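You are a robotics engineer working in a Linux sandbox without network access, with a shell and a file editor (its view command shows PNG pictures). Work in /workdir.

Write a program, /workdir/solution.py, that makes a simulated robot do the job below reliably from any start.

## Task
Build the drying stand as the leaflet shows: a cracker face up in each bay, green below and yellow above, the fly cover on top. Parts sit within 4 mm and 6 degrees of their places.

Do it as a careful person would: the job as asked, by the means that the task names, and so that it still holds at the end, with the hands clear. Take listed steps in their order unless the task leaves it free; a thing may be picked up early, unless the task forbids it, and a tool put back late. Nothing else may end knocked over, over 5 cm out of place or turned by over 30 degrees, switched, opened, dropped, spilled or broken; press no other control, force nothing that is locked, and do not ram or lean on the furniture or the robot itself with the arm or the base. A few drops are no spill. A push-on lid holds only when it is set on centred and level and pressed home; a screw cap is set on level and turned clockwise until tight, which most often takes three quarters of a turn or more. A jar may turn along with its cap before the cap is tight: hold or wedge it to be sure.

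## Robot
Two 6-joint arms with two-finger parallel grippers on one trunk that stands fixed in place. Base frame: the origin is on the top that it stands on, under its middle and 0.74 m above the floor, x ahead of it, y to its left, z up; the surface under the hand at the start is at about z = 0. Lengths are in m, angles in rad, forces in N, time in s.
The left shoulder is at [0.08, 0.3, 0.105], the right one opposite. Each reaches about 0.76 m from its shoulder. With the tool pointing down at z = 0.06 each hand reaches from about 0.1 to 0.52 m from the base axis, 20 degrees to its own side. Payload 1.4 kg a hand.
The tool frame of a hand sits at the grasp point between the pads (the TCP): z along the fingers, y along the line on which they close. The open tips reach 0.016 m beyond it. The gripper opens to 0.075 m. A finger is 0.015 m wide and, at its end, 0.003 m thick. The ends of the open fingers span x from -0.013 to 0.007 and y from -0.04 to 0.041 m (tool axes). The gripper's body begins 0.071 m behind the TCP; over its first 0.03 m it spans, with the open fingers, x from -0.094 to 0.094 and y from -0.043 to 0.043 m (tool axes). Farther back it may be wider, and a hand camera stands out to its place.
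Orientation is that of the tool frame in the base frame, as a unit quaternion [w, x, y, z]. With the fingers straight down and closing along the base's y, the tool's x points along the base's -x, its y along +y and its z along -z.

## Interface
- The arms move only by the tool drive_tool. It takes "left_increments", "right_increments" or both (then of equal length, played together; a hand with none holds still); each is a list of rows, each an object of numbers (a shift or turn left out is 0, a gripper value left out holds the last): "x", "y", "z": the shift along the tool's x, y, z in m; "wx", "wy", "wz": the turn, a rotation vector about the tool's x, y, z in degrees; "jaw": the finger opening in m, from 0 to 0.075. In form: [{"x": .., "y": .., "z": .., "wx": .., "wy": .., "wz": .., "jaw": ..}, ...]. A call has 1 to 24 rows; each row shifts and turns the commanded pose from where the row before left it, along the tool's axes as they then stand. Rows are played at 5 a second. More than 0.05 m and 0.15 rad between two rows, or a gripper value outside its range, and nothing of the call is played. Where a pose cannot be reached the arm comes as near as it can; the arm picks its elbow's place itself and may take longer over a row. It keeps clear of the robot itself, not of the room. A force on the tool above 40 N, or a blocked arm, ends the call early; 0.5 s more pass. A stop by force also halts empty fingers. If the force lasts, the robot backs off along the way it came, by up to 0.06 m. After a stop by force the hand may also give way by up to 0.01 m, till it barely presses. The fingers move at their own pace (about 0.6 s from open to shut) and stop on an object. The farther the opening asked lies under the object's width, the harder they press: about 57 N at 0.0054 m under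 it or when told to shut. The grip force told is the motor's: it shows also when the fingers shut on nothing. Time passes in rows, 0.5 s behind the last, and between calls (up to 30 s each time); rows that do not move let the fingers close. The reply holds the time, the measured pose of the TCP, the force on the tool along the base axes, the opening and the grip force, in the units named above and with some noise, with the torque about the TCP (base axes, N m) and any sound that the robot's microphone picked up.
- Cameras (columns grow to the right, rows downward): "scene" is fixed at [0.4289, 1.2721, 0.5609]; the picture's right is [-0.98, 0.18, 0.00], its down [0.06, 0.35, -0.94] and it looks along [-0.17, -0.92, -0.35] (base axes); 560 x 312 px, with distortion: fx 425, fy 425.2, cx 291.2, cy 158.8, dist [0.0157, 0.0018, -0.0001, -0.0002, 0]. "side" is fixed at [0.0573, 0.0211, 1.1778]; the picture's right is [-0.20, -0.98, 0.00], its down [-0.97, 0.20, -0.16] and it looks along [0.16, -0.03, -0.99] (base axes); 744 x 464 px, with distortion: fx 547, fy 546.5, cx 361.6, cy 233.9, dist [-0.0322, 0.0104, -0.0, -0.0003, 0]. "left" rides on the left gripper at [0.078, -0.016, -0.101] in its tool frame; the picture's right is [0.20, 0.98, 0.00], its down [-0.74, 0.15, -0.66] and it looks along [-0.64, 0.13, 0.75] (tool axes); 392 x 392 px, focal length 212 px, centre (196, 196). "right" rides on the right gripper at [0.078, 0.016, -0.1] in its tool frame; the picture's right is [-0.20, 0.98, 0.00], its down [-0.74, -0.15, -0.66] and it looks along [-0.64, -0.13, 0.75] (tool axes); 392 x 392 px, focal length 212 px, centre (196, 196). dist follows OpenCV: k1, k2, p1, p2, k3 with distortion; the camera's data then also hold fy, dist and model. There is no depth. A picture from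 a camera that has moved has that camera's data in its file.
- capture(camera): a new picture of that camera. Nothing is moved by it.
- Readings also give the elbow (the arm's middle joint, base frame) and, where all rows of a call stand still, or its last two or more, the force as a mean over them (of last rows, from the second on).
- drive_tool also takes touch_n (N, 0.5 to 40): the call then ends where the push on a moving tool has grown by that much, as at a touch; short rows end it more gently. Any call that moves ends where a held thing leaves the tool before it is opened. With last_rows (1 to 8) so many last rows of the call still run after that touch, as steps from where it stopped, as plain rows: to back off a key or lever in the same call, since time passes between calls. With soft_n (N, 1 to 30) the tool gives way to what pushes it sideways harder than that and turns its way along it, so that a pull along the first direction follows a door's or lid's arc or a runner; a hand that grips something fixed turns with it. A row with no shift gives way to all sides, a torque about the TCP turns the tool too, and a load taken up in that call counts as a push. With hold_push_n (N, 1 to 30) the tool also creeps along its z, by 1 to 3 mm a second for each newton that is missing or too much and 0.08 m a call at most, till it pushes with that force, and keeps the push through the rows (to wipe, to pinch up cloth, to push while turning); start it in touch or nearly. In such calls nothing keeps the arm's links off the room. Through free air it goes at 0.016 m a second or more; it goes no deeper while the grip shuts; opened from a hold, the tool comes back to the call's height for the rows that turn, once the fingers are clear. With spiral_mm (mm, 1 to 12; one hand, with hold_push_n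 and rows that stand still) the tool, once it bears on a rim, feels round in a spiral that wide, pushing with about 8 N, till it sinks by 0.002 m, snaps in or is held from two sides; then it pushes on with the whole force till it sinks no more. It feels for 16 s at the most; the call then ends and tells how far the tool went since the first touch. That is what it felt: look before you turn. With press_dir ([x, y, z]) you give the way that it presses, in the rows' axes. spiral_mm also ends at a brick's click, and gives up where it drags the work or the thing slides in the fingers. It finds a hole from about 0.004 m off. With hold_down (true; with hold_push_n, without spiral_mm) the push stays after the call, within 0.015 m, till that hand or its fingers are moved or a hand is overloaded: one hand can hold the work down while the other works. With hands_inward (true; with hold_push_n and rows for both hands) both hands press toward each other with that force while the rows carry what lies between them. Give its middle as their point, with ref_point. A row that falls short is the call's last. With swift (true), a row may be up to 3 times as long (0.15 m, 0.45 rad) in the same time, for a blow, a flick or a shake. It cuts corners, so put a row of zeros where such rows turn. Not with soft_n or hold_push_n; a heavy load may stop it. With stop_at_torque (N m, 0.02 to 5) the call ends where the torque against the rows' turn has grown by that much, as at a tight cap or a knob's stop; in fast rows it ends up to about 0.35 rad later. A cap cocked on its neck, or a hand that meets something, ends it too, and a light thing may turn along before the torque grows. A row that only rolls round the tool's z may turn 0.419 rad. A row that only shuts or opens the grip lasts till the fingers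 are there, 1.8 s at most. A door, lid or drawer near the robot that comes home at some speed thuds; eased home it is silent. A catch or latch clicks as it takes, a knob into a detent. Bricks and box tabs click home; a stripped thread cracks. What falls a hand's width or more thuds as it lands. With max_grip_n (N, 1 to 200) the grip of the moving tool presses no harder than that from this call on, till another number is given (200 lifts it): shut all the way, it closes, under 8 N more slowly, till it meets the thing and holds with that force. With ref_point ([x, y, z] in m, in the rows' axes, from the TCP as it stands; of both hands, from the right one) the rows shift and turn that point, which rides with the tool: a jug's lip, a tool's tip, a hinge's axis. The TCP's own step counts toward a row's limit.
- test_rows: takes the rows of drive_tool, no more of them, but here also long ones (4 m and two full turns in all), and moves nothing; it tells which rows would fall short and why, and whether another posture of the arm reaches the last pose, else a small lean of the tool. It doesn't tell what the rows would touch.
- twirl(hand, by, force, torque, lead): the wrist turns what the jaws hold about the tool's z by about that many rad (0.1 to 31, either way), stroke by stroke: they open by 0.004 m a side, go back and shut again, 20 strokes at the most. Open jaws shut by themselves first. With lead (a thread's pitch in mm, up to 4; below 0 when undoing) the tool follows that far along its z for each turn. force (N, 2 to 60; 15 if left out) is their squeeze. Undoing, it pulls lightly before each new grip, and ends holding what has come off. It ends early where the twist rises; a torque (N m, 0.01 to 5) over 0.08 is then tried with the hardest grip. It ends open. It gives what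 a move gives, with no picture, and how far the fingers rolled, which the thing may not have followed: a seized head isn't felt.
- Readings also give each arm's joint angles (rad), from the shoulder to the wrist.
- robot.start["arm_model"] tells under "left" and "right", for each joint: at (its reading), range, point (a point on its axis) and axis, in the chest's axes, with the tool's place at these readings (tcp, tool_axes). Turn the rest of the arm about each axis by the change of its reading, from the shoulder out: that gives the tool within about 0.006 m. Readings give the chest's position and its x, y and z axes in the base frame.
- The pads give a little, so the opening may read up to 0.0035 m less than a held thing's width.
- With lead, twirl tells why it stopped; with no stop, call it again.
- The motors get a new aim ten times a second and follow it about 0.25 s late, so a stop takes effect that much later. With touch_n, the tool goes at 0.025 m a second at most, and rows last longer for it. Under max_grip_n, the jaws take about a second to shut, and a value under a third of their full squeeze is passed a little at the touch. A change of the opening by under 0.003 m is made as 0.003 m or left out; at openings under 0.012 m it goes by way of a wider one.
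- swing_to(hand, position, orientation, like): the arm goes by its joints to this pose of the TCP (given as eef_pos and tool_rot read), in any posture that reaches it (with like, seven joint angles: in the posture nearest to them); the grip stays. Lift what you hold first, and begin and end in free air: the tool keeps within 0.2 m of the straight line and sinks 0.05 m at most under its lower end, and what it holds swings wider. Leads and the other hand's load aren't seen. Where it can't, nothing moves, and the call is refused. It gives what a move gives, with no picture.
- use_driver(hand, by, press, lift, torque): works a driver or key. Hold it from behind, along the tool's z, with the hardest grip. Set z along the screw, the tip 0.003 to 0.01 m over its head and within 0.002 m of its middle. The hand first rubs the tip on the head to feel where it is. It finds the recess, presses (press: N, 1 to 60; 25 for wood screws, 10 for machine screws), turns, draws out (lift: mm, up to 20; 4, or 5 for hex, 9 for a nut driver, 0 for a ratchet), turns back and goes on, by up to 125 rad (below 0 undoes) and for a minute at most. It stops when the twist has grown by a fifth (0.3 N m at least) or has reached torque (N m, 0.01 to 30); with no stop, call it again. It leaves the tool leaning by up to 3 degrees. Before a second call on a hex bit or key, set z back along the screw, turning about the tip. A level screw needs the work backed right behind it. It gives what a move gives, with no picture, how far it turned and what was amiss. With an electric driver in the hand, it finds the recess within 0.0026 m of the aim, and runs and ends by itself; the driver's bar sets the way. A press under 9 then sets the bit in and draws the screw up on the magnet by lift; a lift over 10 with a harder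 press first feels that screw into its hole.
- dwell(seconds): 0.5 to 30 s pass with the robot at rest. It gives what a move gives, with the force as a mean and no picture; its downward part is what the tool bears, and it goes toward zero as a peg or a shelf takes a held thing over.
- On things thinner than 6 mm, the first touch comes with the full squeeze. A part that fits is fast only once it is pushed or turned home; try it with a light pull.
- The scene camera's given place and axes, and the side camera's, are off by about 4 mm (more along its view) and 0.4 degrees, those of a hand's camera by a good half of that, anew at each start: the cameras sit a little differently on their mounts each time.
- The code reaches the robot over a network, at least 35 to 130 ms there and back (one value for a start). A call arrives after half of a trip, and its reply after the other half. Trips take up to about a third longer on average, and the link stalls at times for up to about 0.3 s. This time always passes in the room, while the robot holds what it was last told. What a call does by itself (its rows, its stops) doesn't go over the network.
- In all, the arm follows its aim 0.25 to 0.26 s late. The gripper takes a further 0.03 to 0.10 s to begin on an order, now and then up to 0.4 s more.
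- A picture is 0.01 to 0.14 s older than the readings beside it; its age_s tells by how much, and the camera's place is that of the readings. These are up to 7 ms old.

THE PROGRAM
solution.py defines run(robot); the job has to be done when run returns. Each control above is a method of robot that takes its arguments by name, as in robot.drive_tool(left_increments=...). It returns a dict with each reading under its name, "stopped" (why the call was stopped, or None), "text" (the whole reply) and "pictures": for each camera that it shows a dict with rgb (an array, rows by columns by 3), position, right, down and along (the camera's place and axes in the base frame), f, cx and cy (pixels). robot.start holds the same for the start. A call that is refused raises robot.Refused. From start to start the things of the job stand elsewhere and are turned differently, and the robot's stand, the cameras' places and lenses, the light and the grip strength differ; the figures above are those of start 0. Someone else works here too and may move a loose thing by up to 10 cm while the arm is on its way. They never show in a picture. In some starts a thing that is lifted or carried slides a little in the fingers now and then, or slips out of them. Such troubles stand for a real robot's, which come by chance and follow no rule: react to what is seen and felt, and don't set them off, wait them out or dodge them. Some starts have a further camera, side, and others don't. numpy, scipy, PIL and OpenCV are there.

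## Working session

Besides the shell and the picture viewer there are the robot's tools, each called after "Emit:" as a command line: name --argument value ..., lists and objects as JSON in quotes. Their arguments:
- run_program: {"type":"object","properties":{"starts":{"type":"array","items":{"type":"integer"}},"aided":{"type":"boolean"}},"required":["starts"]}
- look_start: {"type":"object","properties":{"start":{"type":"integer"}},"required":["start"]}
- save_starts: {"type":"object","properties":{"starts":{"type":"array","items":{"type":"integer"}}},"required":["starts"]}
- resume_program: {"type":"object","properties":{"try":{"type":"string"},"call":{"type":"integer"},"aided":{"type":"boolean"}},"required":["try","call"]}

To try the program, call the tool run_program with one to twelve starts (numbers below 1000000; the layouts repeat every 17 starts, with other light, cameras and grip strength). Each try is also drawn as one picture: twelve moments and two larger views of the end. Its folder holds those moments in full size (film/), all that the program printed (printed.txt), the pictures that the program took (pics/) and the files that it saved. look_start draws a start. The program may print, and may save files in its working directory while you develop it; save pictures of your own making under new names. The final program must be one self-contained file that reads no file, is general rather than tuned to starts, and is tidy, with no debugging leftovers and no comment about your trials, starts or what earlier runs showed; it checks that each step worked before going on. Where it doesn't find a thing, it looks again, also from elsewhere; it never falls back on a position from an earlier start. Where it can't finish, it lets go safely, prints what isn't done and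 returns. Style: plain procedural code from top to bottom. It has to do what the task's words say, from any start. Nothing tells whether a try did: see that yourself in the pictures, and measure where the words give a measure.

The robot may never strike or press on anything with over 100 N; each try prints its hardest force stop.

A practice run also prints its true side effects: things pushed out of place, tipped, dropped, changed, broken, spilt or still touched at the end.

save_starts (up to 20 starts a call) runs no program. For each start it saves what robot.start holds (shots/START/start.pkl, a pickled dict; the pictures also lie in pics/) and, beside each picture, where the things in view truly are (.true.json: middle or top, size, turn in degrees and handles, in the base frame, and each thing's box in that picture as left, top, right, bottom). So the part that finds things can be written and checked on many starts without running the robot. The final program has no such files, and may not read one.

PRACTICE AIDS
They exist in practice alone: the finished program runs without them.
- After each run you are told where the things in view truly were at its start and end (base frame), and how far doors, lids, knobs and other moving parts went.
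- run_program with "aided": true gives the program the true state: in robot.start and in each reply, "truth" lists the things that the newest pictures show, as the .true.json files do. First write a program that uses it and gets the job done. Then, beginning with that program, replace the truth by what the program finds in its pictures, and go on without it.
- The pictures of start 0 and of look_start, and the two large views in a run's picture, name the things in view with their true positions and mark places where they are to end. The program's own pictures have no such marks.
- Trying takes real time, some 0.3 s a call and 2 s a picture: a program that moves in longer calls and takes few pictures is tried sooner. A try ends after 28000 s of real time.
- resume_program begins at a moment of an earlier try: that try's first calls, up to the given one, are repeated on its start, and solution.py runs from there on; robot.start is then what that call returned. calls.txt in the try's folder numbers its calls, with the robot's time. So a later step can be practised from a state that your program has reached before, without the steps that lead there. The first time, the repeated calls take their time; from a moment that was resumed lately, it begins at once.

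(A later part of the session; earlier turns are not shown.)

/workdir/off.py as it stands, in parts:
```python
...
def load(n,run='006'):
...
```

```bash
cd /workdir && md5sum solution.py final_v2.py && wc -l solution.py && ls runs | tail -8 && sed -n 1,60p chk.py
```

```text
840d40277b9b09b68039e86f864ea9a1  solution.py
840d40277b9b09b68039e86f864ea9a1  final_v2.py
1603 solution.py
019_start94
019_start95
019_start96
020_start100
020_start101
020_start97
020_start98
020_start99
import numpy as np
def chk(n,base,yaw,**parts):
    a=np.radians(yaw); R=np.array([[np.cos(a),np.sin(a)],[-np.sin(a),np.cos(a)]]); out=[]
    for k,ps in parts.items():
        seats=[(x,y) for x in(-131,131) for y in(-29,29)] if k=='post' else [(x,0) for x in(-78,0,78)] if k in('g','y') else [(0,0)]
        ps=np.reshape(ps,(-1,2)); e=[np.hypot(*(R@(p-base)-np.array(seats)).T).min() for p in ps]
        out.append('%s %d/%d %.1f'%(k,len(ps),len(seats),max(e)))
    print(n,' | '.join(out))
```

```bash
cd /workdir && ls runs/*start101 runs/*start101/pics | head -120; cat runs/*start101/printed.txt | tail -30
```

```text
runs/020_start101:
calls.txt
film
film.png
pics
printed.txt
solution.py

runs/020_start101/pics:
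000_left.json
000_left.png
000_right.json
000_right.png
000_scene.json
000_scene.png
000_side.json
000_side.png
012_left.json
012_left.png
015_left.json
015_left.png
018_left.json
018_left.png
022_left.json
022_left.png
025_left.json
025_left.png
027_left.json
027_left.png
030_left.json
030_left.png
036_right.json
036_right.png
038_right.json
038_right.png
040_right.json
040_right.png
044_right.json
044_right.png
047_right.json
047_right.png
049_right.json
049_right.png
055_left.json
055_left.png
058_left.json
058_left.png
060_left.json
060_left.png
063_left.json
063_left.png
068_left.json
068_left.png
072_right.json
072_right.png
073_left.json
073_left.png
081_right.json
081_right.png
082_left.json
082_left.png
085_right.json
085_right.png
086_left.json
086_left.png
089_right.json
089_right.png
090_left.json
090_left.png
092_right.json
092_right.png
093_left.json
093_left.png
095_right.json
095_right.png
096_left.json
096_left.png
101_right.json
101_right.png
102_left.json
102_left.png
110_right.json
110_right.png
112_right.json
112_right.png
115_right.json
115_right.png
120_right.json
120_right.png
124_right.json
124_right.png
128_left.json
128_left.png
129_right.json
129_right.png
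134_left.json
134_left.png
135_right.json
135_right.png
137_left.json
137_left.png
138_right.json
138_right.png
140_left.json
140_left.png
141_right.json
141_right.png
144_left.json
144_left.png
145_right.json
145_right.png
147_left.json
147_left.png
148_right.json
148_right.png
153_left.json
153_left.png
154_right.json
154_right.png
162_left.json
The drying stand is built.
```

View /workdir/runs/020_start101/film.png

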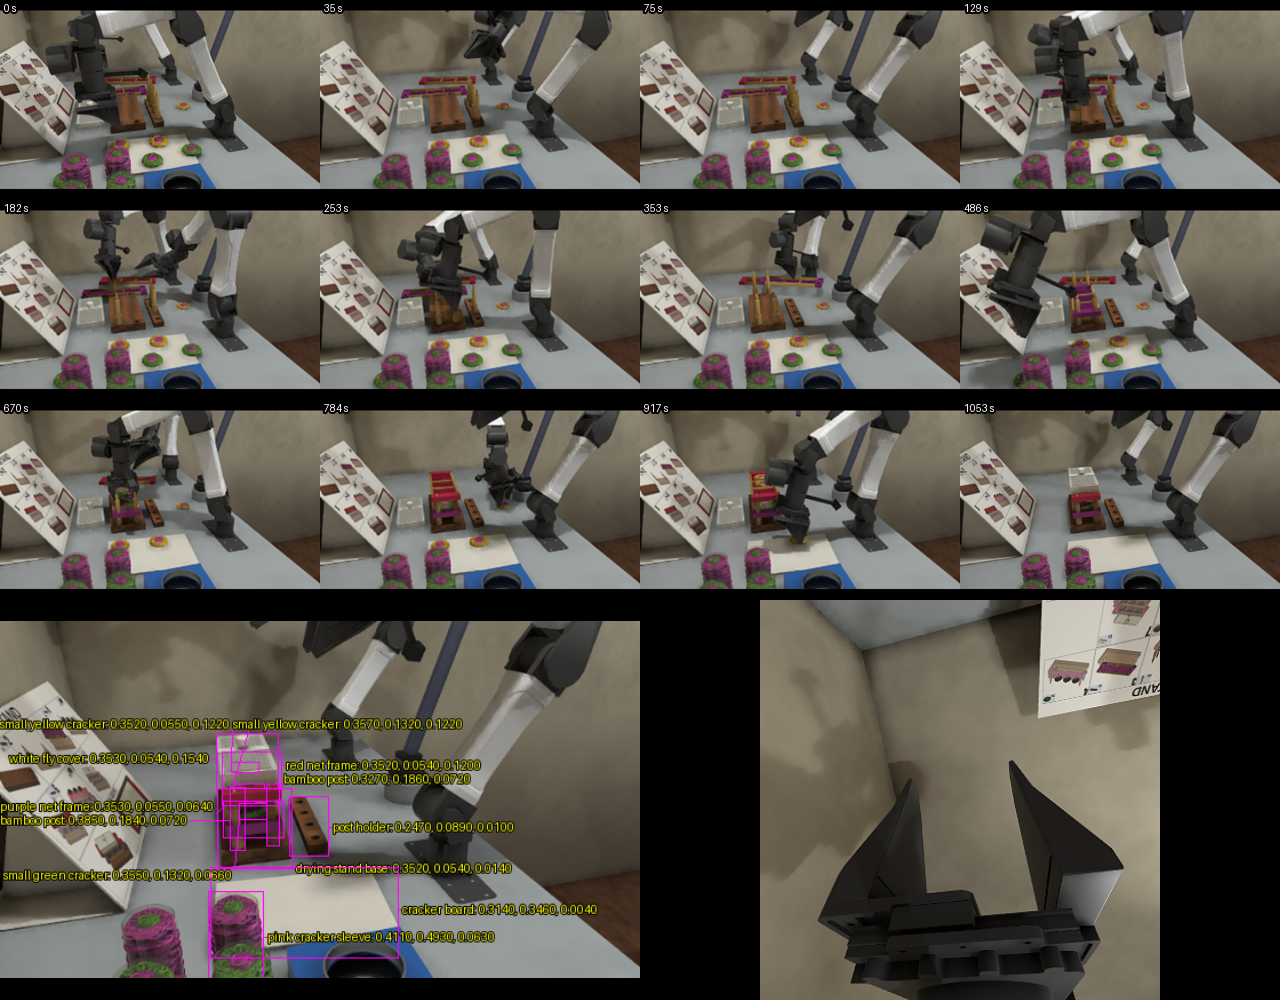

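```bash
cd /workdir && ls runs/020_start101/film; ls runs/020_start101/pics | grep png | tail -80 | tr '\n' ' '; echo; tail -15 runs/020_start101/calls.txt | cut -c1-200; for s in 97 98 99 100; do echo $s; cat runs/020_start$s/printed.txt; done
```

```text
00_0s.png
01_35s.png
02_75s.png
03_129s.png
04_182s.png
05_253s.png
06_353s.png
07_486s.png
08_670s.png
09_784s.png
10_917s.png
11_1053s.png
595_left.png 596_right.png 599_left.png 600_right.png 602_left.png 603_right.png 608_left.png 609_right.png 612_right.png 616_left.png 620_right.png 622_right.png 626_right.png 628_right.png 632_right.png 637_left.png 638_right.png 640_left.png 641_right.png 645_left.png 646_right.png 651_left.png 652_right.png 656_left.png 657_right.png 661_left.png 662_right.png 667_left.png 669_left.png 671_left.png 674_left.png 678_left.png 684_right.png 685_left.png 689_right.png 690_left.png 693_right.png 694_left.png 696_right.png 697_left.png 699_right.png 700_left.png 704_right.png 705_left.png 710_left.png 712_left.png 714_left.png 716_left.png 721_left.png 726_right.png 727_left.png 730_right.png 731_left.png 733_right.png 734_left.png 737_right.png 738_left.png 740_right.png 741_left.png 745_right.png 746_left.png 750_right.png 753_left.png 757_left.png 759_left.png 761_left.png 764_left.png 768_left.png 772_right.png 773_left.png 775_right.png 776_left.png 784_right.png 785_left.png 788_right.png 789_left.png 793_right.png 794_left.png 797_right.png 800_left.png 
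731 1023.8 s drive_tool
732 1023.8 s capture
733 1023.9 s capture
734 1027.5 s drive_tool
735 1029.5 s drive_tool
736 1031.5 s drive_tool
737 1031.5 s capture
738 1031.6 s capture
739 1036.8 s drive_tool
740 1039.9 s drive_tool
741 1040.0 s capture
742 1044.2 s drive_tool
743 1048.6 s drive_tool
744 1048.6 s capture
745 1052.7 s drive_tool
97
The drying stand is built.
98
The drying stand is built.
99
The drying stand is built.
100
The right arm did not get where it was sent: it fell short
The drying stand is built.
```

```bash
cd /workdir && python3 - <<'E'
import json,glob,numpy as np,cv2
best=[]
P=np.array([0.319,-0.076,0.09])
for f in sorted(glob.glob('runs/020_start101/pics/*.json')):
    if 'true' in f: continue
    d=json.load(open(f))
    n=int(f.split('/')[-1][:3])
    if n<330: continue
    try:
        v=P-np.array(d['position']); z=v@np.array(d['along'])
    except Exception as e:
        print(f,d.keys()); break
    if z<0.05: continue
    u=d['cx']+d['f']*(v@np.array(d['right']))/z; w=d['cy']+d['f']*(v@np.array(d['down']))/z
    if 40<u<350 and 40<w<350: best.append((n,f,z,u,w))
for b in best: print(b[0],b[1].split('/')[-1],round(b[2],3),int(b[3]),int(b[4]))
E
```

```text
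394 394_right.json 0.159 320 127
398 398_left.json 0.233 314 192
426 426_right.json 0.17 170 136
427 427_left.json 0.187 157 162
430 430_right.json 0.17 170 136
431 431_left.json 0.183 150 187
433 433_right.json 0.17 170 136
434 434_left.json 0.181 149 194
437 437_right.json 0.17 170 136
438 438_left.json 0.178 148 205
440 440_right.json 0.17 170 136
441 441_left.json 0.176 146 213
445 445_right.json 0.17 170 136
446 446_left.json 0.192 156 163
470 470_right.json 0.13 253 58
471 471_left.json 0.19 61 183
475 475_right.json 0.13 252 58
476 476_left.json 0.179 47 202
483 483_right.json 0.13 252 58
484 484_left.json 0.176 48 209
486 486_right.json 0.13 252 58
487 487_left.json 0.172 43 218
492 492_right.json 0.13 252 58
498 498_right.json 0.13 252 58
499 499_left.json 0.194 60 181
526 526_left.json 0.298 145 267
530 530_left.json 0.287 144 279
534 534_left.json 0.281 142 285
537 537_left.json 0.275 142 293
544 544_left.json 0.271 140 297
549 549_left.json 0.303 149 264
555 555_left.json 0.295 162 232
576 576_left.json 0.353 92 104
580 580_left.json 0.353 92 104
587 587_left.json 0.353 92 104
591 591_left.json 0.353 92 104
595 595_left.json 0.353 92 104
599 599_left.json 0.353 92 104
602 602_left.json 0.353 92 104
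608 608_left.json 0.353 92 104
612 612_right.json 0.245 294 151
616 616_left.json 0.269 221 48
637 637_left.json 0.265 280 72
640 640_left.json 0.265 280 72
645 645_left.json 0.265 280 72
651 651_left.json 0.265 280 72
652 652_right.json 0.101 123 41
656 656_left.json 0.265 280 73
657 657_right.json 0.099 122 52
661 661_left.json 0.265 280 73
684 684_right.json 0.266 71 254
685 685_left.json 0.218 81 126
689 689_right.json 0.266 71 254
690 690_left.json 0.211 75 143
693 693_right.json 0.266 71 254
694 694_left.json 0.206 73 147
696 696_right.json 0.265 71 254
697 697_left.json 0.203 69 155
699 699_right.json 0.265 71 254
700 700_left.json 0.201 67 161
704 704_right.json 0.265 71 254
705 705_left.json 0.22 82 123
727 727_left.json 0.284 68 181
731 731_left.json 0.27 59 192
734 734_left.json 0.267 57 197
738 738_left.json 0.261 54 205
741 741_left.json 0.257 52 208
746 746_left.json 0.283 65 177
750 750_right.json 0.266 145 238
753 753_left.json 0.296 251 88
772 772_right.json 0.288 105 126
773 773_left.json 0.28 166 108
775 775_right.json 0.288 105 126
776 776_left.json 0.275 166 130
784 784_right.json 0.288 105 126
785 785_left.json 0.275 164 136
788 788_right.json 0.288 105 126
789 789_left.json 0.273 164 139
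793 793_right.json 0.288 106 126
794 794_left.json 0.283 169 107
797 797_right.json 0.294 162 250
800 800_left.json 0.277 203 42
```

```bash
cd /workdir && python3 - <<'E'
import json,numpy as np,cv2
out=[]
for n in ['426_right','612_right','750_right','797_right']:
    d=json.load(open(f'runs/020_start101/pics/{n}.json')); im=cv2.imread(f'runs/020_start101/pics/{n}.png')
    im=cv2.resize(im,None,fx=1.6,fy=1.6,interpolation=cv2.INTER_CUBIC)
    cv2.putText(im,n,(5,20),0,0.7,(0,255,255),2)
    out.append(im)
cv2.imwrite('/tmp/p101.png',np.vstack([np.hstack(out[:2]),np.hstack(out[2:])]))
E
```

```text
(no output)
```

View /tmp/p101.png

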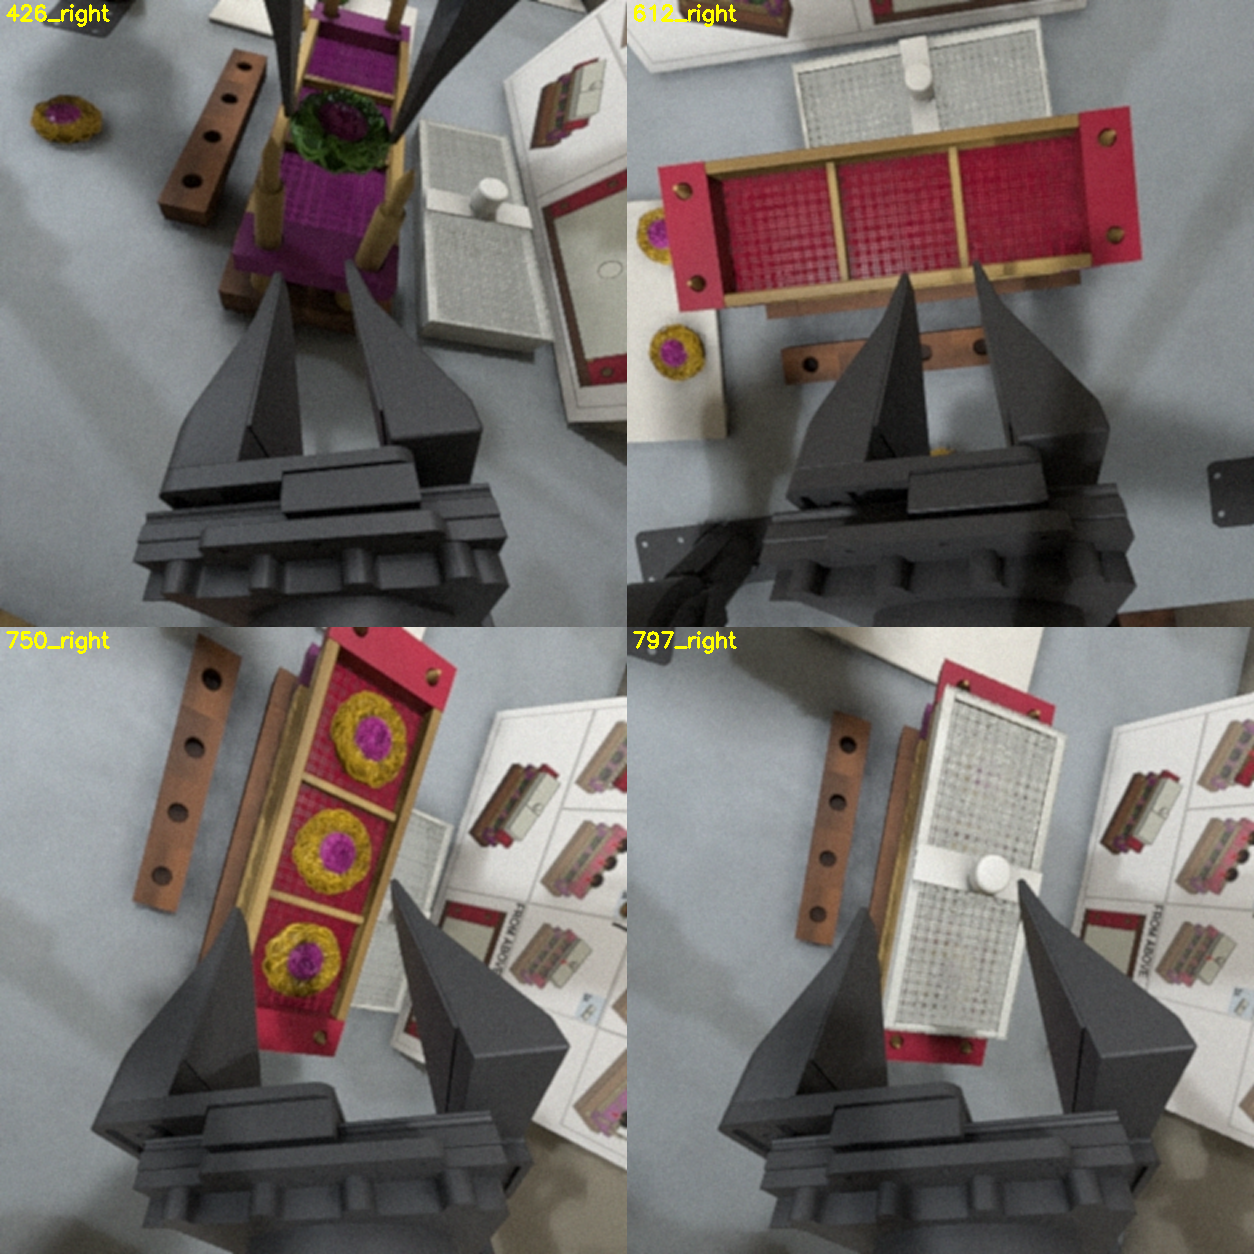

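```bash
cd /workdir && md5sum solution.py runs/020_start101/solution.py runs/019_start85/solution.py && python3 -c "import ast;ast.parse(open('solution.py').read());print('ok')" && grep -nE "open\(|truth|pickle|imwrite|np\.load|np\.save" solution.py; grep -nE "^(import|from) " solution.py
```

```text
840d40277b9b09b68039e86f864ea9a1  solution.py
840d40277b9b09b68039e86f864ea9a1  runs/020_start101/solution.py
840d40277b9b09b68039e86f864ea9a1  runs/019_start85/solution.py
ok
8:from copy import deepcopy
9:from itertools import product, takewhile
11:import cv2
12:import numpy as np
13:from scipy.ndimage import gaussian_filter
14:from scipy.spatial import ConvexHull, cKDTree
15:from scipy.spatial.distance import cdist
```

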